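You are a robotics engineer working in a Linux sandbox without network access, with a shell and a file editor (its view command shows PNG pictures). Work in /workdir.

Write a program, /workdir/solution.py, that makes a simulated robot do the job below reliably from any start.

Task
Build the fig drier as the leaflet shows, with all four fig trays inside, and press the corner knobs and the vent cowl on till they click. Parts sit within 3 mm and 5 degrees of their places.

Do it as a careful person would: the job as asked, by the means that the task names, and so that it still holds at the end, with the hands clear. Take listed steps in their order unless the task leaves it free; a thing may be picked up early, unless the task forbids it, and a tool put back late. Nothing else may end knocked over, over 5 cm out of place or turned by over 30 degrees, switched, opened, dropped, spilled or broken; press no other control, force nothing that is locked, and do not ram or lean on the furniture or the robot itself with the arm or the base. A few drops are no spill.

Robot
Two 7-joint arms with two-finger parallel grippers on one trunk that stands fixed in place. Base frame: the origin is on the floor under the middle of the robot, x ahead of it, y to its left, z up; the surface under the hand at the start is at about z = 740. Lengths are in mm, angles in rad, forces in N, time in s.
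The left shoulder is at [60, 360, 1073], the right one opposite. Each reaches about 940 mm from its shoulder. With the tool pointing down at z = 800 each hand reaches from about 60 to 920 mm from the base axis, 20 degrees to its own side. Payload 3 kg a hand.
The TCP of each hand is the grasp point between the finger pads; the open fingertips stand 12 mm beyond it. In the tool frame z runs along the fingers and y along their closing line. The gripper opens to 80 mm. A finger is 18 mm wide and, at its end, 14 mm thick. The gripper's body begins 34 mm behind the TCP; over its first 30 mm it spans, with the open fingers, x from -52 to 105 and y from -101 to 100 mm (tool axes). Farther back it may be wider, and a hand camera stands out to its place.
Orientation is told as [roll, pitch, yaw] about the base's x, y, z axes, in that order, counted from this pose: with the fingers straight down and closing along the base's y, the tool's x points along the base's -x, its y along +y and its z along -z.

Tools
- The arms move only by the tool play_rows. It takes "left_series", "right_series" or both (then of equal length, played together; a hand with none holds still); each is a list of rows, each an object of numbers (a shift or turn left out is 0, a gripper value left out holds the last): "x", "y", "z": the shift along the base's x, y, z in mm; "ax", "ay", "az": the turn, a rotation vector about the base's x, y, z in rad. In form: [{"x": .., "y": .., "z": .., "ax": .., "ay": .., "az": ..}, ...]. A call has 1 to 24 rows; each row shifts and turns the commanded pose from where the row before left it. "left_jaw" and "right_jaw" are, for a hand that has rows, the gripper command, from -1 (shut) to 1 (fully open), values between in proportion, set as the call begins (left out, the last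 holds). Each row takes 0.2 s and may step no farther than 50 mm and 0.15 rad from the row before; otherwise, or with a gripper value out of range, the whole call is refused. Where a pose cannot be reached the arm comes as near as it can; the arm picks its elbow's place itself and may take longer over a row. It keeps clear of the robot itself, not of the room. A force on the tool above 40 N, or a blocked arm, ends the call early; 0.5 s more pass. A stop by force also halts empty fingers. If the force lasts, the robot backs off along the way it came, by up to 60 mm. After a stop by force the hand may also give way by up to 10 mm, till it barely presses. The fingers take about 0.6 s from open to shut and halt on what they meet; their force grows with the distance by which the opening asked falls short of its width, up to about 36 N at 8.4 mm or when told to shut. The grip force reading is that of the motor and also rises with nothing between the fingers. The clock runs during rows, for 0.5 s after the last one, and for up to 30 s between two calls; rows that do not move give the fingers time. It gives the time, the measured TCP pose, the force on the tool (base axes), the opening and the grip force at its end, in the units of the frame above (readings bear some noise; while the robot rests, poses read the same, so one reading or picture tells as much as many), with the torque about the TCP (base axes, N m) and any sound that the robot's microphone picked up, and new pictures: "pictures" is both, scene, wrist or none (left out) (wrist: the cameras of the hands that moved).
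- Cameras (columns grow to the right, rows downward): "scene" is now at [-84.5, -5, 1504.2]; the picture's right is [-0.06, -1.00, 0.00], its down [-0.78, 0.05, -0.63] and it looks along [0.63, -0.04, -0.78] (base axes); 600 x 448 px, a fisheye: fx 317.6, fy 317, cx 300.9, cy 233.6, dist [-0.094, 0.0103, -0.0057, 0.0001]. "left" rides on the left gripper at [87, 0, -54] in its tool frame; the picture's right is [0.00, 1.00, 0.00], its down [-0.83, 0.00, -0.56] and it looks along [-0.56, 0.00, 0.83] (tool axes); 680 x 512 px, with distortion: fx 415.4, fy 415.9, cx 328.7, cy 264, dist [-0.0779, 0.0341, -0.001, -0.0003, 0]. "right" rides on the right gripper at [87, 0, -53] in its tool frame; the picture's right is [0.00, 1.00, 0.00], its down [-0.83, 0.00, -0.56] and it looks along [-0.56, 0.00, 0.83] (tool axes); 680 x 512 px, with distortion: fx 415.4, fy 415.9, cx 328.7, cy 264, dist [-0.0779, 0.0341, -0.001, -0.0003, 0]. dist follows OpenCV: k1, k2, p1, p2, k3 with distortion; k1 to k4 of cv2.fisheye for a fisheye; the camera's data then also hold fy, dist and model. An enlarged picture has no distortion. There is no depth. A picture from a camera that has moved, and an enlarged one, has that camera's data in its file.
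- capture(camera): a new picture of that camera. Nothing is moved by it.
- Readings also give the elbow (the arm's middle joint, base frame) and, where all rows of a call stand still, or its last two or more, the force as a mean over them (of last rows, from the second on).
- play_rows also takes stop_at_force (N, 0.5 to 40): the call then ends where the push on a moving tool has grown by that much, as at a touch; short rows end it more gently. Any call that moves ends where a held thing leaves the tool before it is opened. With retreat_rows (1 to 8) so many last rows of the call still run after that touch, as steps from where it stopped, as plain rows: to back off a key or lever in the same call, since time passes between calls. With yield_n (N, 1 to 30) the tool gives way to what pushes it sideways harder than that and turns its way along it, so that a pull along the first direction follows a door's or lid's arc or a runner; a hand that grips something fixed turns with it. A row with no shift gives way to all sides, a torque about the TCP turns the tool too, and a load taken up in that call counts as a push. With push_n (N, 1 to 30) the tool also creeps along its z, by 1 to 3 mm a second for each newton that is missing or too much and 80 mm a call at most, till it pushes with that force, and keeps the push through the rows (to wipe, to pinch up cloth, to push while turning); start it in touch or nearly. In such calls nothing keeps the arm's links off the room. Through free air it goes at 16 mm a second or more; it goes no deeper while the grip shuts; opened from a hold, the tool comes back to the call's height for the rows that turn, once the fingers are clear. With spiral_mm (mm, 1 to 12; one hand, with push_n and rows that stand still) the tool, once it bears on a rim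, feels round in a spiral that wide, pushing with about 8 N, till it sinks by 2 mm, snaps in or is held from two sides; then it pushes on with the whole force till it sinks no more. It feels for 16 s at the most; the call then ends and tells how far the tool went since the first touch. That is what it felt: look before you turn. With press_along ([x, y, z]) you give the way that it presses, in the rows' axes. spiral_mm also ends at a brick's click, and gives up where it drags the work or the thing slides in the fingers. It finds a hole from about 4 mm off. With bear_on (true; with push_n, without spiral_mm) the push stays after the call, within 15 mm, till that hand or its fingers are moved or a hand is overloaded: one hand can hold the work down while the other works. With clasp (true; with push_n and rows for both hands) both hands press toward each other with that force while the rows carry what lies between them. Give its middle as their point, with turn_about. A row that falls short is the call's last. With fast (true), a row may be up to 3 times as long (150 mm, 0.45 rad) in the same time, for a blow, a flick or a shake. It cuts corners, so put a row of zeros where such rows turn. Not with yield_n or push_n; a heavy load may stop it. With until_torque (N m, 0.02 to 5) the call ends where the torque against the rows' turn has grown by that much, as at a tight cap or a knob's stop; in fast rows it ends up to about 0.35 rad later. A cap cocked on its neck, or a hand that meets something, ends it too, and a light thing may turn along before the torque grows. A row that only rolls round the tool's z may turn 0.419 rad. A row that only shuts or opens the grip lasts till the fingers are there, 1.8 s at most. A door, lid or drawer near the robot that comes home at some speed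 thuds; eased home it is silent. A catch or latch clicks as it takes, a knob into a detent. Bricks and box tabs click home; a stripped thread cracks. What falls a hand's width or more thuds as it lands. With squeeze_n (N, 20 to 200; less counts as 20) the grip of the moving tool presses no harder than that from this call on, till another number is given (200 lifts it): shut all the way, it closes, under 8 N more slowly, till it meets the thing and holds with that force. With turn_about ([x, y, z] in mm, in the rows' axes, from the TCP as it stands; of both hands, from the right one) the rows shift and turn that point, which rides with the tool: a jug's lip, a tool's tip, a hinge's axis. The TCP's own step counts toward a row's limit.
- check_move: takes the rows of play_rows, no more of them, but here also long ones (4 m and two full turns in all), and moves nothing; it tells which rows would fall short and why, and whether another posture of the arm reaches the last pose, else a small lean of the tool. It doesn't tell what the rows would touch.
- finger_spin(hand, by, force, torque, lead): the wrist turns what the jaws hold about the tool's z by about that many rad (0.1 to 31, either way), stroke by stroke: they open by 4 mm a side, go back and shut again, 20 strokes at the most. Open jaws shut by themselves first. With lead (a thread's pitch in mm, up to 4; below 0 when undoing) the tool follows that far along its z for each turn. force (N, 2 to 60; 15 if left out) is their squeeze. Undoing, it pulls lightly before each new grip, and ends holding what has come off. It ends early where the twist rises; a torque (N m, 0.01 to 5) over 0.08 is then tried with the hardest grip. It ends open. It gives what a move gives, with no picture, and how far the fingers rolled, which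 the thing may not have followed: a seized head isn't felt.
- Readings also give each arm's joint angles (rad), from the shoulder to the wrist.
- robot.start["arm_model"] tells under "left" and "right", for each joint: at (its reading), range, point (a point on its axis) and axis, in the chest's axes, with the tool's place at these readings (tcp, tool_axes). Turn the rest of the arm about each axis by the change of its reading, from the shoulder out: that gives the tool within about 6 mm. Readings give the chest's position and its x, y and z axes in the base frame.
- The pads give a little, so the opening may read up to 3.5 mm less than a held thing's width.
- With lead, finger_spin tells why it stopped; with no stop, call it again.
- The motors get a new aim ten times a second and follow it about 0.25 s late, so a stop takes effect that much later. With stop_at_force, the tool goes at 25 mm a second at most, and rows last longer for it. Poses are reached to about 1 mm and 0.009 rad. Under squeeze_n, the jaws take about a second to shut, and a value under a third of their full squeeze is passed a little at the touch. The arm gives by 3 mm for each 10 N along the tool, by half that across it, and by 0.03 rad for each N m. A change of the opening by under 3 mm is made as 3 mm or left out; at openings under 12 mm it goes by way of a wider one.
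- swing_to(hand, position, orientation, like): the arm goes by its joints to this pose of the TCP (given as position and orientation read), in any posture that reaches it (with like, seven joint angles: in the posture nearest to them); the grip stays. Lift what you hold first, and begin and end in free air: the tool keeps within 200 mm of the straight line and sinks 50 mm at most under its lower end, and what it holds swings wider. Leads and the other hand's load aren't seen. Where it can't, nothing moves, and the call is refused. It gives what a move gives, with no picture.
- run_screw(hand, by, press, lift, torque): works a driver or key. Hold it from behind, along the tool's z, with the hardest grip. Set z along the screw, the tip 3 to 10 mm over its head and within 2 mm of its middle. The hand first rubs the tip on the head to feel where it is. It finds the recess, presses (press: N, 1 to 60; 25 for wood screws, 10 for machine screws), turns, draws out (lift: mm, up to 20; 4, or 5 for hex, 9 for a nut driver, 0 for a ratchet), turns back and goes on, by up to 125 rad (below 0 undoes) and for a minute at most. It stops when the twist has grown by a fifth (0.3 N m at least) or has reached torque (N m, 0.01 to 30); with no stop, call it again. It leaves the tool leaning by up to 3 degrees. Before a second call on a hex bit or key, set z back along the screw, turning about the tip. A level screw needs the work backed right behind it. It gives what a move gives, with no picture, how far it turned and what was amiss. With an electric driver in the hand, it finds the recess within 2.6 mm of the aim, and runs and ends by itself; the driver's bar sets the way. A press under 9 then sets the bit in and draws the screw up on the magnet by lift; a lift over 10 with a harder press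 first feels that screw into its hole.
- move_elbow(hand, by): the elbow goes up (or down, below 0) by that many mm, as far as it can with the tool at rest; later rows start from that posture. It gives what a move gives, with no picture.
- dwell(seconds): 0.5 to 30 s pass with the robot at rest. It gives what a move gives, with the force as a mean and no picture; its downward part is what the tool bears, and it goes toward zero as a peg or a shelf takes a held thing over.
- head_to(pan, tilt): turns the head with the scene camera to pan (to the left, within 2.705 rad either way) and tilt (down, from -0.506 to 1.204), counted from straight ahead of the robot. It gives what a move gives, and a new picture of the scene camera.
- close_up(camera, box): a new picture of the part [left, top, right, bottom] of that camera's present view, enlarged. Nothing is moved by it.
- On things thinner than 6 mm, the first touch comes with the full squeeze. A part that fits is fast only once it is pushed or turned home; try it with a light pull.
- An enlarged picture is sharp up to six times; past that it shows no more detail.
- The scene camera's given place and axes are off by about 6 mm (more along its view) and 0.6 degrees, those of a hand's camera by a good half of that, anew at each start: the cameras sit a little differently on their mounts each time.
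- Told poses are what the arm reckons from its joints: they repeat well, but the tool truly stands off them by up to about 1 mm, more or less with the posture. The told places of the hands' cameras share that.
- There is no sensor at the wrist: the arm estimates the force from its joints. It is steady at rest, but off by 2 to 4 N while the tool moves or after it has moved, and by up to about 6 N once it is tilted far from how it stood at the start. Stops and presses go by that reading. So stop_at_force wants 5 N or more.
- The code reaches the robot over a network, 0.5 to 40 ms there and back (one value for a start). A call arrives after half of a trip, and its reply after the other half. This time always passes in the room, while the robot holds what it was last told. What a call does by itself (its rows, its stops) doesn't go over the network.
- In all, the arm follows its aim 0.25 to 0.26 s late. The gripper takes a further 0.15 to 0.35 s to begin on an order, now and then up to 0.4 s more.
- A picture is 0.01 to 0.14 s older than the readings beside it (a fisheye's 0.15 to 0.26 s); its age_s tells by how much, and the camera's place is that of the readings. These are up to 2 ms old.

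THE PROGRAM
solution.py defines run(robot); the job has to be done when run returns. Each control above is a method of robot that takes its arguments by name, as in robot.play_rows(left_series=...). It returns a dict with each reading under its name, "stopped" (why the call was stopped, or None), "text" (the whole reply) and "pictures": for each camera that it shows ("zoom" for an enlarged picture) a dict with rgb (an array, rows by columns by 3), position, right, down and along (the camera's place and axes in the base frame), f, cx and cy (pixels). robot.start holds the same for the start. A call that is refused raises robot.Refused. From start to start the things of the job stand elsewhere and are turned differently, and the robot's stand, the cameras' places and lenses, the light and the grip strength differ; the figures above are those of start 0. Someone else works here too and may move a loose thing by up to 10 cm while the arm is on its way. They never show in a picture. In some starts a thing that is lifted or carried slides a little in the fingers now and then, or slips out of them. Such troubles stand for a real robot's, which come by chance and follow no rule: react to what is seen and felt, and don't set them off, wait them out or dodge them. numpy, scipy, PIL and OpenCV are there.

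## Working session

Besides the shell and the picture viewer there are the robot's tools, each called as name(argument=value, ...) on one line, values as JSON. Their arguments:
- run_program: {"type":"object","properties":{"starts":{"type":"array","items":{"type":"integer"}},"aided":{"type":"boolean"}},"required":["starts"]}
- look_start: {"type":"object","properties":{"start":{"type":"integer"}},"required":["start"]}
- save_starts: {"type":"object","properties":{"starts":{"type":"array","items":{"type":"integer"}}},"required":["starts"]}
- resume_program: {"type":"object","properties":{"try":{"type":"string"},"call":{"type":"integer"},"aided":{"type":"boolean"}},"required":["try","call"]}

Start 0 reads:
clock: 0.0
left_position: [479.6, 73.1, 994.7]
left_orientation: [0.0, 0.0, 0.0]
left_wrist_force: [0.0, 0.0, 0.0]
left_moment: [0.0, 0.0, 0.0]
left_width: 80.0
left_grasp_force: 0.0
left_joint angles: [0.513, -0.021, 0.086, 2.306, 0.002, 0.857, 0.597]
left_elbow: [122.0, 317.2, 1390.9]
right_position: [508.6, -351.7, 1015.7]
right_orientation: [0.0, 0.0, 0.0]
right_wrist_force: [0.0, 0.0, 0.0]
right_moment: [0.0, 0.0, 0.0]
right_width: 80.0
right_grasp_force: 0.1
right_joint angles: [0.007, -0.225, 0.01, 2.475, 0.003, 0.892, 0.016]
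right_elbow: [70.1, -359.0, 1399.0]
chest position: [-0.1, -0.1, 1073.1]
chest axes: [[1.0, 0.0, 0.0], [0.0, 1.0, 0.0], [0.0, 0.0, 1.0]]
head pan, tilt: [-0.061, 0.892]
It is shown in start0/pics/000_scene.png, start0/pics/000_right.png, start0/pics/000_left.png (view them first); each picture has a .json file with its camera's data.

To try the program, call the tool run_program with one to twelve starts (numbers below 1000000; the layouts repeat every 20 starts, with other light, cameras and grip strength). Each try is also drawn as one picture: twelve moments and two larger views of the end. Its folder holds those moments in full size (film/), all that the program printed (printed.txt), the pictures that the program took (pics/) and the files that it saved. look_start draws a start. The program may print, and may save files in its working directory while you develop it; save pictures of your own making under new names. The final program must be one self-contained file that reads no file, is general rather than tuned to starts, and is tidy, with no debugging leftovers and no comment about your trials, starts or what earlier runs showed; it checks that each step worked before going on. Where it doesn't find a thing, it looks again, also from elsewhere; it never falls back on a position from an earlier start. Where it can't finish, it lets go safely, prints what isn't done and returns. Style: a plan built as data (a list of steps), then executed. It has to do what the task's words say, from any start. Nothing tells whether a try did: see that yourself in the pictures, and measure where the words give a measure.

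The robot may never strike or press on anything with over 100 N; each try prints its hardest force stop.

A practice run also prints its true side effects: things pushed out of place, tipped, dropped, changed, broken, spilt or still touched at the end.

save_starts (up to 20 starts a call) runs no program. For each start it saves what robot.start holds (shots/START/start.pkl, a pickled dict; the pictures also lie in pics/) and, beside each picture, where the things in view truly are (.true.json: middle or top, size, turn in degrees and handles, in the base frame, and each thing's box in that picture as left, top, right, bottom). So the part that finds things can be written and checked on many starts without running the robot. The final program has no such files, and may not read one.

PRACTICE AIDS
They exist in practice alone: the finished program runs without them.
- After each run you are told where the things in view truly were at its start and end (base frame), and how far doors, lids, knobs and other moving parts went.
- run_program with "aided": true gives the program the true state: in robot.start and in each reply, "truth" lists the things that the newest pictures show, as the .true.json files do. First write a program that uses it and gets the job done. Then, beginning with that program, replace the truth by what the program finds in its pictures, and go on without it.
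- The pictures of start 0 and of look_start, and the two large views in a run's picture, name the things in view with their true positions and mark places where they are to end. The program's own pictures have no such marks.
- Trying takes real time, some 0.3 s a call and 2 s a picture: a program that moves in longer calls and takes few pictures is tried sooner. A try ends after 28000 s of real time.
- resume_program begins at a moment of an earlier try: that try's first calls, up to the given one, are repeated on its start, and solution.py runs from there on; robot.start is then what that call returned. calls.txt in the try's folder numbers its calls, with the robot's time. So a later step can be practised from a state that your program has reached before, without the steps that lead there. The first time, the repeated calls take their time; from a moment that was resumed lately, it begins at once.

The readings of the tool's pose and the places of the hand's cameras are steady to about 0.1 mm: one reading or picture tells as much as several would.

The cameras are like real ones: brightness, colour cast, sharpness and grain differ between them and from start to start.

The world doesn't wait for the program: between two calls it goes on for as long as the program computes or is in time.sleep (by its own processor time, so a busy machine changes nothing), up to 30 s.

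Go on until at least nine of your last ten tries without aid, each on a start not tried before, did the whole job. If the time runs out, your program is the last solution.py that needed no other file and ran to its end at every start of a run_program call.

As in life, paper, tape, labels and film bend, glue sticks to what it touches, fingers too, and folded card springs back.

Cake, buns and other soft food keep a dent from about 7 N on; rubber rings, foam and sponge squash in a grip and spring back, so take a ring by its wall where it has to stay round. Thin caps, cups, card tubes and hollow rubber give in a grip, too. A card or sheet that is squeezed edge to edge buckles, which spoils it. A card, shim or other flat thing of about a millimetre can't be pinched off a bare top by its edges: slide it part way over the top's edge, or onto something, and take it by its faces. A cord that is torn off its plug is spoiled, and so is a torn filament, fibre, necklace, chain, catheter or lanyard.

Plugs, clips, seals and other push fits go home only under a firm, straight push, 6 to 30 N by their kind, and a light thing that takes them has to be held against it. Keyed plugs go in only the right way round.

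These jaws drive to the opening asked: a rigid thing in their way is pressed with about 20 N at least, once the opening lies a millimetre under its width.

```bash
cd /workdir && ls -laR . | head -50 && cat start0/pics/*.json | head -200; nproc; free -g; python3 -c "import numpy, scipy, cv2, PIL, sys; print(sys.version, numpy.__version__, scipy.__version__, cv2.__version__, PIL.__version__)"
```

```text
.:
total 16
drwxr-xr-x  4 agent agent 4096 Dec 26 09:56 .
drwxr-xr-x 22 root  root  4096 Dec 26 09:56 ..
drwxr-xr-x  2 agent agent 4096 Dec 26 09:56 pics
drwxr-xr-x  3 agent agent 4096 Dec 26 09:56 start0

./pics:
total 8
drwxr-xr-x 2 agent agent 4096 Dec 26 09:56 .
drwxr-xr-x 4 agent agent 4096 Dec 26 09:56 ..

./start0:
total 12
drwxr-xr-x 3 agent agent 4096 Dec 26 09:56 .
drwxr-xr-x 4 agent agent 4096 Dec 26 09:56 ..
drwxr-xr-x 2 agent agent 4096 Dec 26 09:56 pics

./start0/pics:
total 1236
drwxr-xr-x 2 agent agent   4096 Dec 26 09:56 .
drwxr-xr-x 3 agent agent   4096 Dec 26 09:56 ..
-rw-r--r-- 1 agent agent    271 Jan  1  1970 000_left.json
-rw-r--r-- 1 agent agent 457723 Jan  1  1970 000_left.png
-rw-r--r-- 1 agent agent    271 Jan  1  1970 000_right.json
-rw-r--r-- 1 agent agent 414303 Jan  1  1970 000_right.png
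-rw-r--r-- 1 agent agent    270 Jan  1  1970 000_scene.json
-rw-r--r-- 1 agent agent 364660 Jan  1  1970 000_scene.png
{"position": [393.3, 74.0, 1048.6], "right": [0.0004, 1.0, 0.0006], "down": [0.8279, -0.0008, 0.5609], "along": [0.5609, 0.0003, -0.8279], "f": 415.4, "cx": 328.7, "cy": 264.0, "fy": 415.9, "dist": [-0.0779, 0.0341, -0.001, -0.0003, 0], "model": "radial", "age_s": 0.045}{"position": [422.1, -350.9, 1068.8], "right": [-0.0007, 1.0, -0.0], "down": [0.8272, 0.0006, 0.5619], "along": [0.5619, 0.0004, -0.8272], "f": 415.4, "cx": 328.7, "cy": 264.0, "fy": 415.9, "dist": [-0.0779, 0.0341, -0.001, -0.0003, 0], "model": "radial", "age_s": 0.039}{"position": [-84.5, -5.0, 1504.2], "right": [-0.0617, -0.9981, 0.0], "down": [-0.7767, 0.048, -0.628], "along": [0.6268, -0.0388, -0.7782], "f": 317.6, "cx": 300.9, "cy": 233.6, "fy": 317.0, "dist": [-0.094, 0.0103, -0.0057, 0.0001], "model": "fisheye", "age_s": 0.247}2
               total        used        free      shared  buff/cache   available
Mem:               3           0           3           0           0           3
Swap:              0           0           0
3.13.15 (main, Aug  5 2026, 12:25:43) [GCC 15.3.0] 2.3.5 1.16.1 4.12.0 12.3.0
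```

View /workdir/start0/pics/000_scene.png

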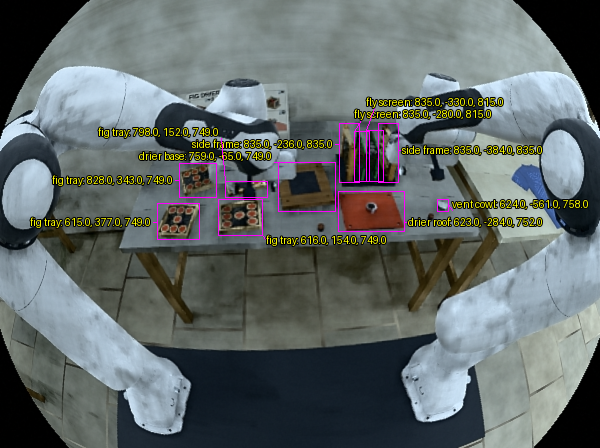

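View /workdir/start0/pics/000_left.png

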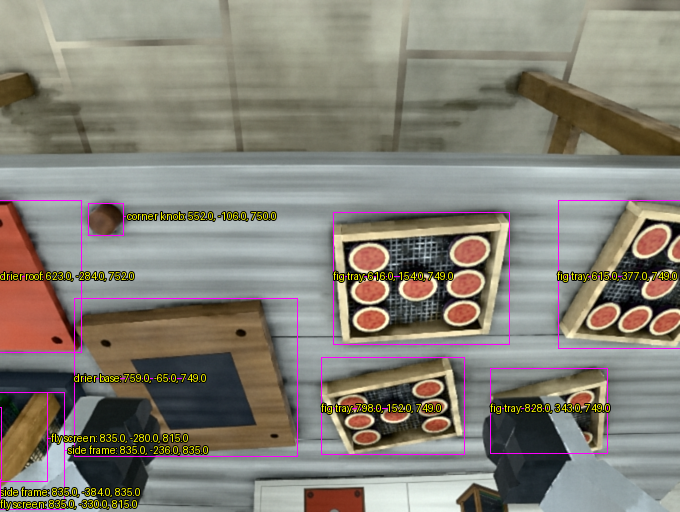

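View /workdir/start0/pics/000_right.png

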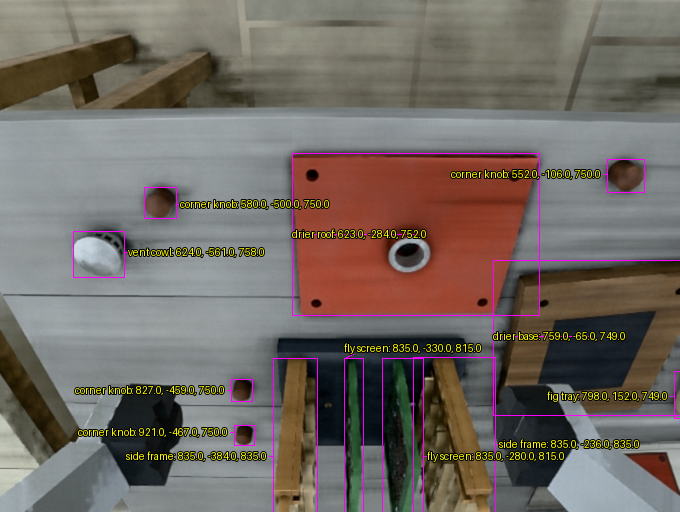

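save_starts(starts=[0,1,2,3,4,5,6,7,8,9,10,11,12,13,14,15,16,17,18,19])

```text
shots/0: start.pkl, pics/000_scene.true.json, pics/000_right.true.json, pics/000_left.true.json
shots/1: start.pkl, pics/000_scene.true.json, pics/000_right.true.json, pics/000_left.true.json
shots/2: start.pkl, pics/000_scene.true.json, pics/000_right.true.json, pics/000_left.true.json
shots/3: start.pkl, pics/000_scene.true.json, pics/000_right.true.json, pics/000_left.true.json
shots/4: start.pkl, pics/000_scene.true.json, pics/000_right.true.json, pics/000_left.true.json
shots/5: start.pkl, pics/000_scene.true.json, pics/000_right.true.json, pics/000_left.true.json
shots/6: start.pkl, pics/000_scene.true.json, pics/000_right.true.json, pics/000_left.true.json
shots/7: start.pkl, pics/000_scene.true.json, pics/000_right.true.json, pics/000_left.true.json
shots/8: start.pkl, pics/000_scene.true.json, pics/000_right.true.json, pics/000_left.true.json
shots/9: start.pkl, pics/000_scene.true.json, pics/000_right.true.json, pics/000_left.true.json
shots/10: start.pkl, pics/000_scene.true.json, pics/000_right.true.json, pics/000_left.true.json
shots/11: start.pkl, pics/000_scene.true.json, pics/000_right.true.json, pics/000_left.true.json
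shots/12: start.pkl, pics/000_scene.true.json, pics/000_right.true.json, pics/000_left.true.json
shots/13: start.pkl, pics/000_scene.true.json, pics/000_right.true.json, pics/000_left.true.json
shots/14: start.pkl, pics/000_scene.true.json, pics/000_right.true.json, pics/000_left.true.json
shots/15: start.pkl, pics/000_scene.true.json, pics/000_right.true.json, pics/000_left.true.json
shots/16: start.pkl, pics/000_scene.true.json, pics/000_right.true.json, pics/000_left.true.json
shots/17: start.pkl, pics/000_scene.true.json, pics/000_right.true.json, pics/000_left.true.json
shots/18: start.pkl, pics/000_scene.true.json, pics/000_right.true.json, pics/000_left.true.json
shots/19: start.pkl, pics/000_scene.true.json, pics/000_right.true.json, pics/000_left.true.json
```

look_start(start=1)

```text
clock: 0.0
left_position: [407.6, 49.2, 1054.2]
left_orientation: [0.0, 0.0, 0.0]
left_wrist_force: [0.0, 0.0, 0.0]
left_moment: [0.0, 0.0, 0.0]
left_width: 79.9
left_grasp_force: 0.0
left_joint angles: [0.613, -0.223, 0.113, 2.365, 0.03, 1.0, 0.707]
left_elbow: [63.0, 346.9, 1399.0]
right_position: [474.9, -286.9, 991.8]
right_orientation: [0.0, 0.0, 0.0]
right_wrist_force: [0.0, 0.0, 0.0]
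right_moment: [0.0, 0.0, 0.0]
right_width: 79.9
right_grasp_force: 0.1
right_joint angles: [0.099, -0.269, 0.075, 2.587, 0.028, 0.822, 0.154]
right_elbow: [55.2, -354.1, 1399.0]
chest position: [-0.2, -0.1, 1072.8]
chest axes: [[1.0, 0.0, 0.0], [0.0, 1.0, 0.0], [0.0, 0.0, 1.0]]
head pan, tilt: [0.016, 0.737]
pictures: runs/002_start1/pics/000_scene.png, runs/002_start1/pics/000_right.png, runs/002_start1/pics/000_left.png
```

```bash
cd /workdir && ls -R shots/0 runs; cat shots/0/pics/000_scene.true.json; echo; cat shots/0/pics/000_right.true.json; echo; python3 -c "
import pickle
d=pickle.load(open('shots/0/start.pkl','rb'))
for k,v in d.items():
    if k=='pictures':
        for c,p in v.items(): print(c,{a:(b if a!='rgb' else b.shape) for a,b in p.items()})
    else: print(k,v)
"
```

```text
runs:
002_start1

runs/002_start1:
pics

runs/002_start1/pics:
000_left.json
000_left.png
000_right.json
000_right.png
000_scene.json
000_scene.png

shots/0:
pics
start.pkl

shots/0/pics:
000_left.json
000_left.png
000_left.true.json
000_right.json
000_right.png
000_right.true.json
000_scene.json
000_scene.png
000_scene.true.json
{"time_s": 0.0, "things": [{"name": "drier base", "centre": [759.0, -65.0, 749.0], "size": [216.0, 180.0, 18.0], "yaw": 7.0, "tilt": 0, "foot_top_z": [740.0, 758.0], "box": [278, 162, 335, 211]}, {"name": "side frame", "centre": [835.0, -236.0, 835.0], "size": [29.0, 160.0, 174.0], "yaw": 90.0, "tilt": 0, "foot_top_z": [748.0, 922.0], "box": [339, 123, 359, 182]}, {"name": "side frame", "centre": [835.0, -384.0, 835.0], "size": [29.0, 160.0, 174.0], "yaw": -90.0, "tilt": 0, "foot_top_z": [748.0, 922.0], "box": [378, 123, 398, 182]}, {"name": "fly screen", "centre": [835.0, -280.0, 815.0], "size": [154.0, 8.0, 140.0], "yaw": 0.0, "tilt": 0, "foot_top_z":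 [745.0, 885.0], "box": [354, 131, 369, 181]}, {"name": "fly screen", "centre": [835.0, -330.0, 815.0], "size": [154.0, 8.0, 140.0], "yaw": 0.0, "tilt": 0, "foot_top_z": [745.0, 885.0], "box": [366, 130, 383, 181]}, {"name": "fig tray", "centre": [616.0, 154.0, 749.0], "size": [140.0, 121.0, 18.0], "yaw": -85.0, "tilt": 0, "foot_top_z": [740.0, 758.0], "box": [218, 199, 262, 235]}, {"name": "fig tray", "centre": [615.0, 377.0, 749.0], "size": [140.0, 121.0, 18.0], "yaw": 173.0, "tilt": 0, "foot_top_z": [740.0, 758.0], "box": [157, 203, 199, 239]}, {"name": "fig tray", "centre": [798.0, 152.0, 749.0], "size": [140.0, 121.0, 18.0], "yaw": 106.0, "tilt": 0, "foot_top_z": [740.0, 758.0], "box": [225, 181, 267, 197]}, {"name": "fig tray", "centre": [828.0, 343.0, 749.0], "size": [140.0, 121.0, 18.0], "yaw": -160.0, "tilt": 0, "foot_top_z": [740.0, 758.0], "box": [179, 163, 216, 197]}, {"name": "drier roof", "centre": [623.0, -284.0, 752.0], "size": [200.0, 166.0, 24.0], "yaw": -89.0, "tilt": 0, "foot_top_z": [740.0, 764.0], "box": [338, 191, 404, 231]}, {"name": "corner knob", "centre": [552.0, -106.0, 750.0], "size": [22.0, 22.0, 20.0], "yaw": -34.0, "tilt": 0, "foot_top_z": [740.0, 760.0]}, {"name": "corner knob", "centre": [921.0, -467.0, 750.0], "size": [22.0, 22.0, 20.0], "yaw": 43.0, "tilt": 0, "foot_top_z": [740.0, 760.0]}, {"name": "corner knob", "centre": [580.0, -500.0, 750.0], "size": [22.0, 22.0, 20.0], "yaw": 2.0, "tilt": 0, "foot_top_z": [740.0, 760.0]}, {"name": "corner knob", "centre": [827.0, -459.0, 750.0], "size": [22.0, 22.0, 20.0], "yaw": 3.0, "tilt": 0, "foot_top_z": [740.0, 760.0]}, {"name": "vent cowl", "centre": [624.0, -561.0, 758.0], "size": [42.0, 42.0, 36.0], "yaw": 54.0, "tilt": 0, "foot_top_z": [740.0, 776.0], "box": [437, 199, 448, 211]}]}
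{"time_s": 0.0, "things": [{"name": "drier base", "centre": [759.0, -65.0, 749.0], "size": [216.0, 180.0, 18.0], "yaw": 7.0, "tilt": 0, "foot_top_z": [740.0, 758.0], "box": [493, 260, 686, 415]}, {"name": "side frame", "centre": [835.0, -236.0, 835.0], "size": [29.0, 160.0, 174.0], "yaw": 90.0, "tilt": 0, "foot_top_z": [748.0, 922.0], "box": [413, 357, 495, 536]}, {"name": "side frame", "centre": [835.0, -384.0, 835.0], "size": [29.0, 160.0, 174.0], "yaw": -90.0, "tilt": 0, "foot_top_z": [748.0, 922.0], "box": [273, 358, 317, 537]}, {"name": "fly screen", "centre": [835.0, -280.0, 815.0], "size": [154.0, 8.0, 140.0], "yaw": 0.0, "tilt": 0, "foot_top_z": [745.0, 885.0], "box": [382, 358, 423, 537]}, {"name": "fly screen", "centre": [835.0, -330.0, 815.0], "size": [154.0, 8.0, 140.0], "yaw": 0.0, "tilt": 0, "foot_top_z": [745.0, 885.0], "box": [344, 358, 363, 537]}, {"name": "fig tray", "centre": [616.0, 154.0, 749.0], "size": [140.0, 121.0, 18.0], "yaw": -85.0, "tilt": 0, "foot_top_z": [740.0, 758.0]}, {"name": "fig tray", "centre": [615.0, 377.0, 749.0], "size": [140.0, 121.0, 18.0], "yaw": 173.0, "tilt": 0, "foot_top_z": [740.0, 758.0]}, {"name": "fig tray", "centre": [798.0, 152.0, 749.0], "size": [140.0, 121.0, 18.0], "yaw": 106.0, "tilt": 0, "foot_top_z": [740.0, 758.0], "box": [674, 371, 685, 418]}, {"name": "fig tray", "centre": [828.0, 343.0, 749.0], "size": [140.0, 121.0, 18.0], "yaw": -160.0, "tilt": 0, "foot_top_z": [740.0, 758.0]}, {"name": "drier roof", "centre": [623.0, -284.0, 752.0], "size": [200.0, 166.0, 24.0], "yaw": -89.0, "tilt": 0, "foot_top_z": [740.0, 764.0], "box": [292, 153, 539, 315]}, {"name": "corner knob", "centre": [552.0, -106.0, 750.0], "size": [22.0, 22.0, 20.0], "yaw": -34.0, "tilt": 0, "foot_top_z": [740.0, 760.0], "box": [607, 159, 644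, 192]}, {"name": "corner knob", "centre": [921.0, -467.0, 750.0], "size": [22.0, 22.0, 20.0], "yaw": 43.0, "tilt": 0, "foot_top_z": [740.0, 760.0], "box": [234, 425, 254, 445]}, {"name": "corner knob", "centre": [580.0, -500.0, 750.0], "size": [22.0, 22.0, 20.0], "yaw": 2.0, "tilt": 0, "foot_top_z": [740.0, 760.0], "box": [144, 187, 176, 218]}, {"name": "corner knob", "centre": [827.0, -459.0, 750.0], "size": [22.0, 22.0, 20.0], "yaw": 3.0, "tilt": 0, "foot_top_z": [740.0, 760.0], "box": [231, 379, 252, 401]}, {"name": "vent cowl", "centre": [624.0, -561.0, 758.0], "size": [42.0, 42.0, 36.0], "yaw": 54.0, "tilt": 0, "foot_top_z": [740.0, 776.0], "box": [73, 231, 124, 277]}]}
stopped None
text clock: 0.0
left_position: [479.6, 73.1, 994.7]
left_orientation: [0.0, 0.0, 0.0]
left_wrist_force: [0.0, 0.0, 0.0]
left_moment: [0.0, 0.0, 0.0]
left_width: 80.0
left_grasp_force: 0.0
left_joint angles: [0.513, -0.021, 0.086, 2.306, 0.002, 0.857, 0.597]
left_elbow: [122.0, 317.2, 1390.9]
right_position: [508.6, -351.7, 1015.7]
right_orientation: [0.0, 0.0, 0.0]
right_wrist_force: [0.0, 0.0, 0.0]
right_moment: [0.0, 0.0, 0.0]
right_width: 80.0
right_grasp_force: 0.1
right_joint angles: [0.007, -0.225, 0.01, 2.475, 0.003, 0.892, 0.016]
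right_elbow: [70.1, -359.0, 1399.0]
chest position: [-0.1, -0.1, 1073.1]
chest axes: [[1.0, 0.0, 0.0], [0.0, 1.0, 0.0], [0.0, 0.0, 1.0]]
head pan, tilt: [-0.061, 0.892]
clock 0.0
left_position [479.6, 73.1, 994.7]
left_orientation [0.0, 0.0, 0.0]
left_wrist_force [0.0, 0.0, 0.0]
left_moment [0.0, 0.0, 0.0]
left_width 80.0
left_grasp_force 0.0
left_joint angles [0.513, -0.021, 0.086, 2.306, 0.002, 0.857, 0.597]
left_elbow [122.0, 317.2, 1390.9]
right_position [508.6, -351.7, 1015.7]
right_orientation [0.0, 0.0, 0.0]
right_wrist_force [0.0, 0.0, 0.0]
right_moment [0.0, 0.0, 0.0]
right_width 80.0
right_grasp_force 0.1
right_joint angles [0.007, -0.225, 0.01, 2.475, 0.003, 0.892, 0.016]
right_elbow [70.1, -359.0, 1399.0]
chest position [-0.1, -0.1, 1073.1]
chest axes [[1.0, 0.0, 0.0], [0.0, 1.0, 0.0], [0.0, 0.0, 1.0]]
head pan, tilt [-0.061, 0.892]
scene {'position': array([ -84.5,   -5. , 1504.2]), 'right': array([-0.0617, -0.9981,  0.    ]), 'down': array([-0.7767,  0.048 , -0.628 ]), 'along': array([ 0.6268, -0.0388, -0.7782]), 'f': 317.6, 'cx': 300.9, 'cy': 233.6, 'fy': 317.0, 'dist': array([-0.094 ,  0.0103, -0.0057,  0.0001]), 'model': 'fisheye', 'age_s': 0.247, 'rgb': (448, 600, 3)}
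right {'position': array([ 422.1, -350.9, 1068.8]), 'right': array([-7.e-04,  1.e+00, -0.e+00]), 'down': array([8.272e-01, 6.000e-04, 5.619e-01]), 'along': array([ 5.619e-01,  4.000e-04, -8.272e-01]), 'f': 415.4, 'cx': 328.7, 'cy': 264.0, 'fy': 415.9, 'dist': array([-0.0779,  0.0341, -0.001 , -0.0003,  0.    ]), 'model': 'radial', 'age_s': 0.039, 'rgb': (512, 680, 3)}
left {'position': array([ 393.3,   74. , 1048.6]), 'right': array([4.e-04, 1.e+00, 6.e-04]), 'down': array([ 8.279e-01, -8.000e-04,  5.609e-01]), 'along': array([ 5.609e-01,  3.000e-04, -8.279e-01]), 'f': 415.4, 'cx': 328.7, 'cy': 264.0, 'fy': 415.9, 'dist': array([-0.0779,  0.0341, -0.001 , -0.0003,  0.    ]), 'model': 'radial', 'age_s': 0.045, 'rgb': (512, 680, 3)}
arm_model {'left': {'at': [0.51382, -0.02042, 0.0857, 2.30506, 0.00209, 0.85748, 0.59778], 'range': [[-2.86234, 2.86234], [-1.72788, 1.72788], [-2.86234, 2.86234], [0.10472, 3.03687], [-2.86234, 2.86234], [-0.57596, 3.12414], [-3.64774, 2.07694]], 'point': [[60.0, 360.0, 0.0], [60.0, 360.0, 0.0], [54.4, 363.2, 315.9], [122.5, 316.6, 317.6], [406.9, 122.7, 128.6], [406.9, 122.7, 128.6], [479.6, 73.2, 21.5]], 'axis': [[0.0, 0.0, -1.0], [0.4915, 0.8709, 0.0], [0.0178, -0.0101, -0.9998], [0.5642, 0.8256, 0.0018], [-0.6247, 0.4255, 0.6547], [0.563, 0.8264, 0.0001], [0.0003, -0.0003, 1.0]], 'slides': [False, False, False, False, False, False, False], 'tcp': [479.6, 73.2, -78.5], 'tool_axes': [[-1.0, 0.0003, 0.0003], [0.0003, 1.0, 0.0003], [-0.0003, 0.0003, -1.0]]}, 'right': {'at': [0.00733, -0.2255, 0.011, 2.47488, 0.00279, 0.89151, 0.01553], 'range': [[-2.86234, 2.86234], [-1.72788, 1.72788], [-2.86234, 2.86234], [0.10472, 3.03687], [-2.86234, 2.86234], [-0.57596, 3.12414], [-3.64774, 2.07694]], 'point': [[60.0, -360.0, 0.0], [60.0, -360.0, 0.0], [-10.6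, -360.5, 308.0], [69.8, -359.0, 326.4], [420.4, -353.1, 149.6], [420.4, -353.1, 149.6], [508.5, -351.7, 42.7]], 'axis': [[0.0, 0.0, 1.0], [-0.0073, 1.0, 0.0], [-0.2235, -0.0016, 0.9747], [-0.0181, 0.9998, -0.0025], [0.7783, 0.0125, -0.6277], [-0.0164, 0.9999, -0.0003], [0.0007, -0.0003, -1.0]], 'slides': [False, False, False, False, False, False, False], 'tcp': [508.6, -351.7, -57.3], 'tool_axes': [[-1.0, -0.0008, -0.0007], [-0.0008, 1.0, -0.0003], [0.0007, -0.0003, -1.0]]}}
```

View /workdir/runs/002_start1/pics/000_scene.png

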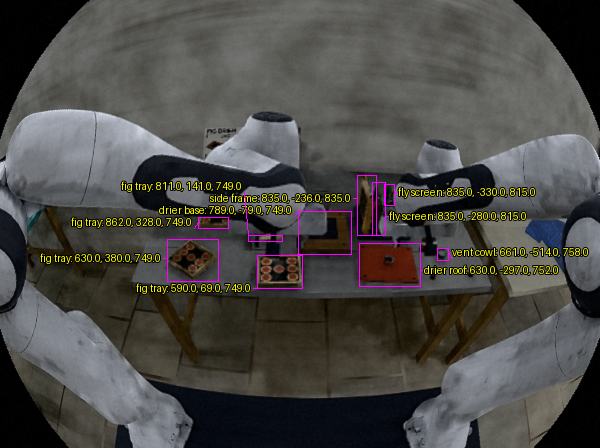

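```bash
cd /workdir && python3 -c "
import json,pickle
for s in range(20):
    T={}
    for c in ['scene','left','right']:
        for t in json.load(open(f'shots/{s}/pics/000_{c}.true.json'))['things']:
            T[(t['name'],tuple(t['centre']))]=t
    d=pickle.load(open(f'shots/{s}/start.pkl','rb'))
    print('== start',s,d['left_position'],d['right_position'],d['chest position'],d['head pan, tilt'])
    by={}
    for (n,c),t in T.items(): by.setdefault(n,[]).append((int(c[0]),int(c[1]),int(c[2]),int(t['yaw'])))
    for n,v in by.items(): print('   ',n,[t['size'] for (m,c),t in T.items() if m==n][0],v)
"
```

```text
== start 0 [479.6, 73.1, 994.7] [508.6, -351.7, 1015.7] [-0.1, -0.1, 1073.1] [-0.061, 0.892]
    drier base [216.0, 180.0, 18.0] [(759, -65, 749, 7)]
    side frame [29.0, 160.0, 174.0] [(835, -236, 835, 90), (835, -384, 835, -90)]
    fly screen [154.0, 8.0, 140.0] [(835, -280, 815, 0), (835, -330, 815, 0)]
    fig tray [140.0, 121.0, 18.0] [(616, 154, 749, -85), (615, 377, 749, 173), (798, 152, 749, 106), (828, 343, 749, -160)]
    drier roof [200.0, 166.0, 24.0] [(623, -284, 752, -89)]
    corner knob [22.0, 22.0, 20.0] [(552, -106, 750, -34), (921, -467, 750, 43), (580, -500, 750, 2), (827, -459, 750, 3)]
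    vent cowl [42.0, 42.0, 36.0] [(624, -561, 758, 54)]
== start 1 [407.6, 49.2, 1054.2] [474.9, -286.9, 991.8] [-0.2, -0.1, 1072.8] [0.016, 0.737]
    drier base [216.0, 180.0, 18.0] [(789, -79, 749, 0)]
    side frame [29.0, 160.0, 174.0] [(835, -236, 835, 90), (835, -384, 835, -90)]
    fly screen [154.0, 8.0, 140.0] [(835, -280, 815, 0), (835, -330, 815, 0)]
    fig tray [140.0, 121.0, 18.0] [(590, 69, 749, 94), (630, 380, 749, -122), (811, 141, 749, 10), (862, 328, 749, -92)]
    drier roof [200.0, 166.0, 24.0] [(630, -297, 752, -94)]
    corner knob [22.0, 22.0, 20.0] [(564, -451, 750, 67), (747, -469, 750, 98), (698, -445, 750, 11)]
    vent cowl [42.0, 42.0, 36.0] [(661, -514, 758, 132)]
== start 2 [669.7, 181.1, 1075.2] [501.7, -356.6, 1020.4] [-0.0, 0.2, 1073.1] [-0.066, 0.871]
    drier base [216.0, 180.0, 18.0] [(748, -75, 749, 2)]
    side frame [29.0, 160.0, 174.0] [(835, -236, 835, 90), (835, -384, 835, -90)]
    fly screen [154.0, 8.0, 140.0] [(835, -280, 815, 0), (835, -330, 815, 0)]
    fig tray [140.0, 121.0, 18.0] [(606, 149, 749, 96), (649, 458, 749, 0), (834, 125, 749, -86), (824, 348, 749, 23)]
    drier roof [200.0, 166.0, 24.0] [(641, -288, 752, -89)]
    corner knob [22.0, 22.0, 20.0] [(564, -513, 750, -105), (523, -193, 750, -57), (799, -498, 750, 96), (556, -430, 750, 45)]
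    vent cowl [42.0, 42.0, 36.0] [(800, -574, 758, -63)]
== start 3 [536.0, 161.9, 1003.9] [487.7, -297.5, 1078.7] [0.3, -0.1, 1073.1] [-0.166, 0.801]
    drier base [216.0, 180.0, 18.0] [(716, -26, 749, 179)]
    side frame [29.0, 160.0, 174.0] [(835, -186, 835, 90), (835, -334, 835, -90)]
    fly screen [154.0, 8.0, 140.0] [(835, -230, 815, 0), (835, -280, 815, 0)]
    fig tray [140.0, 121.0, 18.0] [(636, 225, 749, -14), (634, 460, 749, -5), (827, 243, 749, 134), (823, 440, 749, 22)]
    drier roof [200.0, 166.0, 24.0] [(634, -235, 752, -90)]
    corner knob [22.0, 22.0, 20.0] [(552, -378, 750, -145), (741, -146, 750, 92), (524, -274, 750, 78), (728, -485, 750, -159)]
    vent cowl [42.0, 42.0, 36.0] [(647, -441, 758, -91)]
== start 4 [478.3, 81.6, 1022.2] [318.7, -691.3, 1008.1] [-0.0, -0.1, 1073.0] [-0.11, 0.852]
    drier base [216.0, 180.0, 18.0] [(813, -26, 749, -87)]
    side frame [29.0, 160.0, 174.0] [(835, -236, 835, 90), (835, -384, 835, -90)]
    fly screen [154.0, 8.0, 140.0] [(835, -280, 815, 0), (835, -330, 815, 0)]
    fig tray [140.0, 121.0, 18.0] [(656, 210, 749, 3), (614, 392, 749, 163), (836, 195, 749, 25), (829, 401, 749, 58)]
    drier roof [200.0, 166.0, 24.0] [(616, -285, 752, -89)]
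    corner knob [22.0, 22.0, 20.0] [(887, -523, 750, -66), (673, -149, 750, 38), (746, -478, 750, -140), (731, -583, 750, 13)]
    vent cowl [42.0, 42.0, 36.0] [(601, -443, 758, 9)]
== start 5 [622.5, 171.8, 1081.1] [584.8, -287.2, 981.6] [-0.1, 0.0, 1072.9] [-0.206, 0.719]
    drier base [216.0, 180.0, 18.0] [(709, 5, 749, -95)]
    side frame [29.0, 160.0, 174.0] [(835, -186, 835, 90), (835, -334, 835, -90)]
    fly screen [154.0, 8.0, 140.0] [(835, -230, 815, 0), (835, -280, 815, 0)]
    fig tray [140.0, 121.0, 18.0] [(643, 236, 749, -83), (632, 434, 749, 146), (818, 231, 749, -103), (834, 445, 749, 106)]
    drier roof [200.0, 166.0, 24.0] [(618, -231, 752, -91)]
    corner knob [22.0, 22.0, 20.0] [(567, 34, 750, 42), (605, -439, 750, -177), (747, -421, 750, 39), (804, -476, 750, 35)]
    vent cowl [42.0, 42.0, 36.0] [(659, -384, 758, 81)]
== start 6 [468.2, 251.0, 1053.6] [374.7, -638.2, 1034.6] [0.1, -0.1, 1072.8] [-0.145, 0.997]
    drier base [216.0, 180.0, 18.0] [(651, 92, 749, -89)]
    side frame [29.0, 160.0, 174.0] [(835, -86, 835, 90), (835, -234, 835, -90)]
    fly screen [154.0, 8.0, 140.0] [(835, -130, 815, 0), (835, -180, 815, 0)]
    fig tray [140.0, 121.0, 18.0] [(649, 317, 749, 6), (609, 487, 749, 23), (842, 302, 749, -176), (835, 526, 749, 67)]
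    drier roof [200.0, 166.0, 24.0] [(634, -135, 752, -90)]
    corner knob [22.0, 22.0, 20.0] [(698, -496, 750, 59), (614, -334, 750, 144), (540, -302, 750, 66), (619, -287, 750, 139)]
    vent cowl [42.0, 42.0, 36.0] [(859, -329, 758, 156)]
== start 7 [490.6, 160.9, 1084.6] [496.2, -273.1, 995.5] [0.1, 0.1, 1073.1] [0.222, 0.768]
    drier base [216.0, 180.0, 18.0] [(786, 49, 749, 172)]
    side frame [29.0, 160.0, 174.0] [(835, -136, 835, 90), (835, -284, 835, -90)]
    fly screen [154.0, 8.0, 140.0] [(835, -180, 815, 0), (835, -230, 815, 0)]
    fig tray [140.0, 121.0, 18.0] [(615, 251, 749, -99), (638, 439, 749, -3), (814, 263, 749, -118), (810, 507, 749, -88)]
    drier roof [200.0, 166.0, 24.0] [(632, -196, 752, -82)]
    corner knob [22.0, 22.0, 20.0] [(723, -344, 750, 140), (581, -344, 750, 85), (827, -350, 750, 79), (628, -368, 750, -177)]
    vent cowl [42.0, 42.0, 36.0] [(674, -454, 758, 56)]
== start 8 [598.0, 142.8, 1084.6] [565.6, -333.0, 988.2] [0.1, 0.3, 1072.9] [0.328, 0.792]
    drier base [216.0, 180.0, 18.0] [(802, -10, 749, -91)]
    side frame [29.0, 160.0, 174.0] [(835, -186, 835, 90), (835, -334, 835, -90)]
    fly screen [154.0, 8.0, 140.0] [(835, -230, 815, 0), (835, -280, 815, 0)]
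    fig tray [140.0, 121.0, 18.0] [(660, 209, 749, 170), (614, 375, 749, -177), (877, 202, 749, 91), (808, 387, 749, -99)]
    drier roof [200.0, 166.0, 24.0] [(649, -253, 752, -88)]
    corner knob [22.0, 22.0, 20.0] [(715, -576, 750, -77), (524, -379, 750, -53), (564, -429, 750, 75), (831, -438, 750, 118)]
    vent cowl [42.0, 42.0, 36.0] [(669, -413, 758, 162)]
== start 9 [673.1, 112.8, 1068.1] [454.1, -344.4, 1088.6] [0.3, 0.1, 1073.0] [0.307, 1.086]
    drier base [216.0, 180.0, 18.0] [(865, -41, 749, -1)]
    side frame [29.0, 160.0, 174.0] [(835, -186, 835, 90), (835, -334, 835, -90)]
    fly screen [154.0, 8.0, 140.0] [(835, -230, 815, 0), (835, -280, 815, 0)]
    fig tray [140.0, 121.0, 18.0] [(586, 148, 749, 83), (623, 350, 749, -122), (827, 189, 749, -112), (836, 372, 749, -83)]
    drier roof [200.0, 166.0, 24.0] [(648, -199, 752, -91)]
    corner knob [22.0, 22.0, 20.0] [(708, -422, 750, 74), (629, -331, 750, -73), (688, -534, 750, -91), (667, -376, 750, -45)]
    vent cowl [42.0, 42.0, 36.0] [(891, -473, 758, 64)]
== start 10 [469.6, 256.8, 1088.7] [603.7, -226.7, 980.4] [0.0, -0.1, 1072.9] [-0.175, 0.424]
    drier base [216.0, 180.0, 18.0] [(791, 110, 749, -4)]
    side frame [29.0, 160.0, 174.0] [(835, -86, 835, 90), (835, -234, 835, -90)]
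    fly screen [154.0, 8.0, 140.0] [(835, -130, 815, 0), (835, -180, 815, 0)]
    fig tray [140.0, 121.0, 18.0] [(628, 323, 749, -26), (611, 510, 749, 104), (844, 341, 749, -87), (824, 537, 749, -57)]
    drier roof [200.0, 166.0, 24.0] [(634, -170, 752, -87)]
    corner knob [22.0, 22.0, 20.0] [(637, -347, 750, -68), (828, -332, 750, 22), (781, -335, 750, -162), (671, -401, 750, -142)]
    vent cowl [42.0, 42.0, 36.0] [(828, -399, 758, -22)]
== start 11 [490.9, 195.8, 1032.7] [662.6, -222.7, 1015.3] [0.1, -0.0, 1072.9] [-0.003, 0.663]
    drier base [216.0, 180.0, 18.0] [(779, 99, 749, -87)]
    side frame [29.0, 160.0, 174.0] [(835, -86, 835, 90), (835, -234, 835, -90)]
    fly screen [154.0, 8.0, 140.0] [(835, -130, 815, 0), (835, -180, 815, 0)]
    fig tray [140.0, 121.0, 18.0] [(625, 357, 749, -124), (626, 550, 749, -26), (853, 328, 749, 137), (854, 595, 749, 119)]
    drier roof [200.0, 166.0, 24.0] [(650, -148, 752, -88)]
    corner knob [22.0, 22.0, 20.0] [(927, -348, 750, 116), (762, -334, 750, -147), (626, -442, 750, -136), (625, -369, 750, -58)]
    vent cowl [42.0, 42.0, 36.0] [(564, -327, 758, -55)]
== start 12 [526.8, 102.1, 991.2] [469.1, -321.4, 1005.6] [0.2, 0.0, 1073.1] [0.333, 0.691]
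    drier base [216.0, 180.0, 18.0] [(792, -1, 749, -91)]
    side frame [29.0, 160.0, 174.0] [(835, -186, 835, 90), (835, -334, 835, -90)]
    fly screen [154.0, 8.0, 140.0] [(835, -230, 815, 0), (835, -280, 815, 0)]
    fig tray [140.0, 121.0, 18.0] [(671, 240, 749, -93), (646, 429, 749, 153), (594, -31, 749, -84), (825, 415, 749, 99)]
    drier roof [200.0, 166.0, 24.0] [(625, -243, 752, -94)]
    corner knob [22.0, 22.0, 20.0] [(601, -389, 750, 172), (764, -563, 750, 121), (742, -394, 750, 171)]
    vent cowl [42.0, 42.0, 36.0] [(772, -484, 758, 130)]
== start 13 [506.4, 127.8, 1085.5] [517.5, -332.7, 1061.3] [0.2, -0.1, 1072.9] [-0.063, 0.663]
    drier base [216.0, 180.0, 18.0] [(767, 49, 749, -86)]
    side frame [29.0, 160.0, 174.0] [(835, -136, 835, 90), (835, -284, 835, -90)]
    fly screen [154.0, 8.0, 140.0] [(835, -180, 815, 0), (835, -230, 815, 0)]
    fig tray [140.0, 121.0, 18.0] [(605, 268, 749, -80), (589, 481, 749, 91), (790, 266, 749, -83), (778, 494, 749, -59)]
    drier roof [200.0, 166.0, 24.0] [(636, -235, 752, -91)]
    corner knob [22.0, 22.0, 20.0] [(773, -377, 750, 41), (627, -5, 750, -96), (713, -489, 750, 144), (615, -486, 750, 115)]
    vent cowl [42.0, 42.0, 36.0] [(652, -390, 758, -135)]
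== start 14 [534.1, 225.2, 1022.4] [548.1, -238.8, 1034.5] [0.2, 0.0, 1072.9] [-0.073, 0.661]
    drier base [216.0, 180.0, 18.0] [(777, 44, 749, 179)]
    side frame [29.0, 160.0, 174.0] [(835, -136, 835, 90), (835, -284, 835, -90)]
    fly screen [154.0, 8.0, 140.0] [(835, -180, 815, 0), (835, -230, 815, 0)]
    fig tray [140.0, 121.0, 18.0] [(590, 239, 749, 86), (623, 463, 749, 151), (819, 270, 749, -108), (828, 492, 749, -7)]
    drier roof [200.0, 166.0, 24.0] [(642, -221, 752, -92)]
    corner knob [22.0, 22.0, 20.0] [(763, -375, 750, 179), (643, -398, 750, -42), (713, -402, 750, 68), (559, -449, 750, 137)]
    vent cowl [42.0, 42.0, 36.0] [(844, -387, 758, 98)]
== start 15 [589.0, 281.5, 1013.6] [455.6, -246.2, 1015.2] [0.1, -0.0, 1073.3] [0.133, 0.944]
    drier base [216.0, 180.0, 18.0] [(771, 49, 749, -89)]
    side frame [29.0, 160.0, 174.0] [(835, -136, 835, 90), (835, -284, 835, -90)]
    fly screen [154.0, 8.0, 140.0] [(835, -180, 815, 0), (835, -230, 815, 0)]
    fig tray [140.0, 121.0, 18.0] [(627, 307, 749, -60), (626, 550, 749, -49), (861, 266, 749, -89), (856, 447, 749, -71)]
    drier roof [200.0, 166.0, 24.0] [(621, -200, 752, -94)]
    corner knob [22.0, 22.0, 20.0] [(636, -7, 750, -165), (709, -492, 750, 155), (590, -466, 750, -45), (636, -358, 750, -101)]
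    vent cowl [42.0, 42.0, 36.0] [(657, -426, 758, 33)]
== start 16 [577.4, 292.8, 1075.9] [396.7, -611.4, 1036.1] [-0.0, 0.0, 1073.0] [0.26, 0.876]
    drier base [216.0, 180.0, 18.0] [(698, 100, 749, -175)]
    side frame [29.0, 160.0, 174.0] [(835, -86, 835, 90), (835, -234, 835, -90)]
    fly screen [154.0, 8.0, 140.0] [(835, -130, 815, 0), (835, -180, 815, 0)]
    fig tray [140.0, 121.0, 18.0] [(616, 337, 749, 165), (609, 509, 749, -100), (806, 343, 749, -110), (782, 579, 749, 177)]
    drier roof [200.0, 166.0, 24.0] [(640, -144, 752, -79)]
    corner knob [22.0, 22.0, 20.0] [(662, -367, 750, -12), (534, 6, 750, 135), (585, -303, 750, -148)]
    vent cowl [42.0, 42.0, 36.0] [(761, -342, 758, 51)]
== start 17 [597.0, 312.8, 1068.5] [549.6, -256.4, 1044.8] [0.0, 0.0, 1073.0] [-0.023, 0.848]
    drier base [216.0, 180.0, 18.0] [(814, 107, 749, -91)]
    side frame [29.0, 160.0, 174.0] [(835, -86, 835, 90), (835, -234, 835, -90)]
    fly screen [154.0, 8.0, 140.0] [(835, -130, 815, 0), (835, -180, 815, 0)]
    fig tray [140.0, 121.0, 18.0] [(632, 161, 749, -1), (643, 590, 749, -71), (793, 316, 749, -76), (860, 502, 749, -70)]
    drier roof [200.0, 166.0, 24.0] [(621, -128, 752, -83)]
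    corner knob [22.0, 22.0, 20.0] [(685, -480, 750, -1), (617, 56, 750, -88), (606, -345, 750, -26), (750, -368, 750, 55)]
    vent cowl [42.0, 42.0, 36.0] [(662, -312, 758, 177)]
== start 18 [495.7, 244.6, 995.5] [477.9, -219.0, 1069.0] [0.0, -0.2, 1073.0] [0.316, 0.948]
    drier base [216.0, 180.0, 18.0] [(793, 50, 749, 180)]
    side frame [29.0, 160.0, 174.0] [(835, -136, 835, 90), (835, -284, 835, -90)]
    fly screen [154.0, 8.0, 140.0] [(835, -180, 815, 0), (835, -230, 815, 0)]
    fig tray [140.0, 121.0, 18.0] [(600, 162, 749, -93), (637, 476, 749, 56), (835, 301, 749, -107), (824, 532, 749, -78)]
    drier roof [200.0, 166.0, 24.0] [(640, -178, 752, -94)]
    corner knob [22.0, 22.0, 20.0] [(565, -454, 750, 121), (631, -364, 750, -103), (884, -407, 750, -34), (626, -312, 750, 180)]
    vent cowl [42.0, 42.0, 36.0] [(669, -435, 758, 109)]
== start 19 [554.1, 152.5, 1078.3] [453.5, -349.6, 1050.1] [0.1, -0.1, 1073.3] [0.244, 0.691]
    drier base [216.0, 180.0, 18.0] [(669, -55, 749, -90)]
    side frame [29.0, 160.0, 174.0] [(835, -236, 835, 90), (835, -384, 835, -90)]
    fly screen [154.0, 8.0, 140.0] [(835, -280, 815, 0), (835, -330, 815, 0)]
    fig tray [140.0, 121.0, 18.0] [(645, 181, 749, -96), (625, 429, 749, 104), (841, 173, 749, -94), (868, 393, 749, -4)]
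    drier roof [200.0, 166.0, 24.0] [(634, -285, 752, -90)]
    corner knob [22.0, 22.0, 20.0] [(597, -424, 750, 50), (522, -330, 750, -130), (718, -451, 750, -47), (657, -603, 750, 142)]
    vent cowl [42.0, 42.0, 36.0] [(749, -552, 758, 58)]
```

```bash
mkdir -p /workdir/dev && cd /workdir && cat > solution.py <<'EOF'
import numpy as np
def run(robot):
    s=robot.start
    print([k for k in s])
    print(s.get('truth'))
    r=robot.swing_to(hand='left',position=[350,620,1050],orientation=[0,0,0])
    print(r['text'])
    r=robot.swing_to(hand='right',position=[350,-620,1050],orientation=[0,0,0])
    print(r['text'])
    r=robot.head_to(pan=0.0,tilt=0.7)
    print(r['text'])
    r=robot.close_up(camera='scene',box=[180,90,320,195])
    print(r['text'])
    print({k:v for k,v in r['pictures']['zoom'].items() if k!='rgb'}, r['pictures']['zoom']['rgb'].shape)
    r=robot.close_up(camera='scene',box=[140,100,480,300])
    print({k:v for k,v in r['pictures']['zoom'].items() if k!='rgb'}, r['pictures']['zoom']['rgb'].shape)
    r=robot.close_up(camera='scene',box=[320,150,430,240])
    print({k:v for k,v in r['pictures']['zoom'].items() if k!='rgb'}, r['pictures']['zoom']['rgb'].shape)
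    print(r.get('truth'))
    print(dir(robot))
EOF
```

```text
(no output)
```

run_program(starts=[0], aided=true)

```text
start 0: the program ran to its end; ended at 5 s after 6 calls; force stops 0; side effects: none; picture: runs/003_start0/film.png
truly, at the start (base frame, mm): drier base middle [759.0, -65.0, 749.0], turned 7.0 degrees; side frame middle [835.0, -236.0, 835.0], turned 90.0 degrees; side frame middle [835.0, -384.0, 835.0], turned -90.0 degrees; fly screen middle [835.0, -280.0, 815.0], turned 0.0 degrees; fly screen middle [835.0, -330.0, 815.0], turned 0.0 degrees; fig tray middle [616.0, 154.0, 749.0], turned -85.0 degrees; fig tray middle [615.0, 377.0, 749.0], turned 173.0 degrees; fig tray middle [798.0, 152.0, 749.0], turned 106.0 degrees; fig tray middle [828.0, 343.0, 749.0], turned -160.0 degrees; drier roof middle [623.0, -284.0, 752.0], turned -89.0 degrees; corner knob middle [552.0, -106.0, 750.0], turned -34.0 degrees; corner knob middle [921.0, -467.0, 750.0], turned 43.0 degrees; corner knob middle [580.0, -500.0, 750.0], turned 2.0 degrees; corner knob middle [827.0, -459.0, 750.0], turned 3.0 degrees; vent cowl middle [624.0, -561.0, 758.0], turned 54.0 degrees
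truly, at the end (base frame, mm): drier base middle [759.0, -65.0, 749.0], turned 7.0 degrees; side frame middle [835.0, -236.0, 835.0], turned 90.0 degrees; side frame middle [835.0, -384.0, 835.0], turned -90.0 degrees; fly screen middle [835.0, -280.0, 815.0], turned 0.0 degrees; fly screen middle [835.0, -330.0, 815.0], turned 0.0 degrees; fig tray middle [616.0, 154.0, 749.0], turned -85.0 degrees; fig tray middle [615.0, 377.0, 749.0], turned 173.0 degrees; fig tray middle [798.0, 152.0, 749.0], turned 106.0 degrees; fig tray middle [828.0, 343.0, 749.0], turned -160.0 degrees; drier roof middle [623.0, -284.0, 752.0], turned -89.0 degrees; corner knob middle [552.0, -106.0, 750.0], turned -34.0 degrees; corner knob middle [921.0, -467.0, 750.0], turned 43.0 degrees; corner knob middle [580.0, -500.0, 750.0], turned 2.0 degrees; corner knob middle [827.0, -459.0, 750.0], turned 3.0 degrees; vent cowl middle [624.0, -561.0, 758.0], turned 54.0 degrees
.0, 180.0, 18.0], 'yaw': 7.0, 'tilt': 0, 'foot_top_z': [740.0, 758.0]}, {'name': 'side frame', 'centre': [835.0, -236.0, 835.0], 'size': [29.0, 160.0, 174.0], 'yaw': 90.0, 'tilt': 0, 'foot_top_z': [748.0, 922.0]}, {'name': 'side frame', 'centre': [835.0, -384.0, 835.0], 'size': [29.0, 160.0, 174.0], 'yaw': -90.0, 'tilt': 0, 'foot_top_z': [748.0, 922.0]}, {'name': 'fly screen', 'centre': [835.0, -280.0, 815.0], 'size': [154.0, 8.0, 140.0], 'yaw': 0.0, 'tilt': 0, 'foot_top_z': [745.0, 885.0]}, {'name': 'fly screen', 'centre': [835.0, -330.0, 815.0], 'size': [154.0, 8.0, 140.0], 'yaw': 0.0, 'tilt': 0, 'foot_top_z': [745.0, 885.0]}, {'name': 'fig tray', 'centre': [616.0, 154.0, 749.0], 'size': [140.0, 121.0, 18.0], 'yaw': -85.0, 'tilt': 0, 'foot_top_z': [740.0, 758.0]}, {'name': 'fig tray', 'centre': [615.0, 377.0, 749.0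], 'size': [140.0, 121.0, 18.0], 'yaw': 173.0, 'tilt': 0, 'foot_top_z': [740.0, 758.0]}, {'name': 'fig tray', 'centre': [798.0, 152.0, 749.0], 'size': [140.0, 121.0, 18.0], 'yaw': 106.0, 'tilt': 0, 'foot_top_z': [740.0, 758.0]}, {'name': 'fig tray', 'centre': [828.0, 343.0, 749.0], 'size': [140.0, 121.0, 18.0], 'yaw': -160.0, 'tilt': 0, 'foot_top_z': [740.0, 758.0]}, {'name': 'drier roof', 'centre': [623.0, -284.0, 752.0], 'size': [200.0, 166.0, 24.0], 'yaw': -89.0, 'tilt': 0, 'foot_top_z': [740.0, 764.0]}, {'name': 'corner knob', 'centre': [552.0, -106.0, 750.0], 'size': [22.0, 22.0, 20.0], 'yaw': -34.0, 'tilt': 0, 'foot_top_z': [740.0, 760.0]}, {'name': 'corner knob', 'centre': [921.0, -467.0, 750.0], 'size': [22.0, 22.0, 20.0], 'yaw': 43.0, 'tilt': 0, 'foot_top_z': [740.0, 760.0]}, {'name': 'corner knob', 'centre': [580.0, -500.0, 750.0], 'size': [22.0, 22.0, 20.0], 'yaw': 2.0, 'tilt': 0, 'foot_top_z': [740.0, 760.0]}, {'name': 'corner knob', 'centre': [827.0, -459.0, 750.0], 'size': [22.0, 22.0, 20.0], 'yaw': 3.0, 'tilt': 0, 'foot_top_z': [740.0, 760.0]}, {'name': 'vent cowl', 'centre': [624.0, -561.0, 758.0], 'size': [42.0, 42.0, 36.0], 'yaw': 54.0, 'tilt': 0, 'foot_top_z': [740.0, 776.0]}]
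['Refused', '__class__', '__delattr__', '__dict__', '__dir__', '__doc__', '__eq__', '__firstlineno__', '__format__', '__ge__', '__getattr__', '__getattribute__', '__getstate__', '__gt__', '__hash__', '__init__', '__init_subclass__', '__le__', '__lt__', '__module__', '__ne__', '__new__', '__reduce__', '__reduce_ex__', '__repr__', '__setattr__', '__sizeof__', '__static_attributes__', '__str__', '__subclasshook__', '__weakref__', '_answer', '_n', 'start']
```

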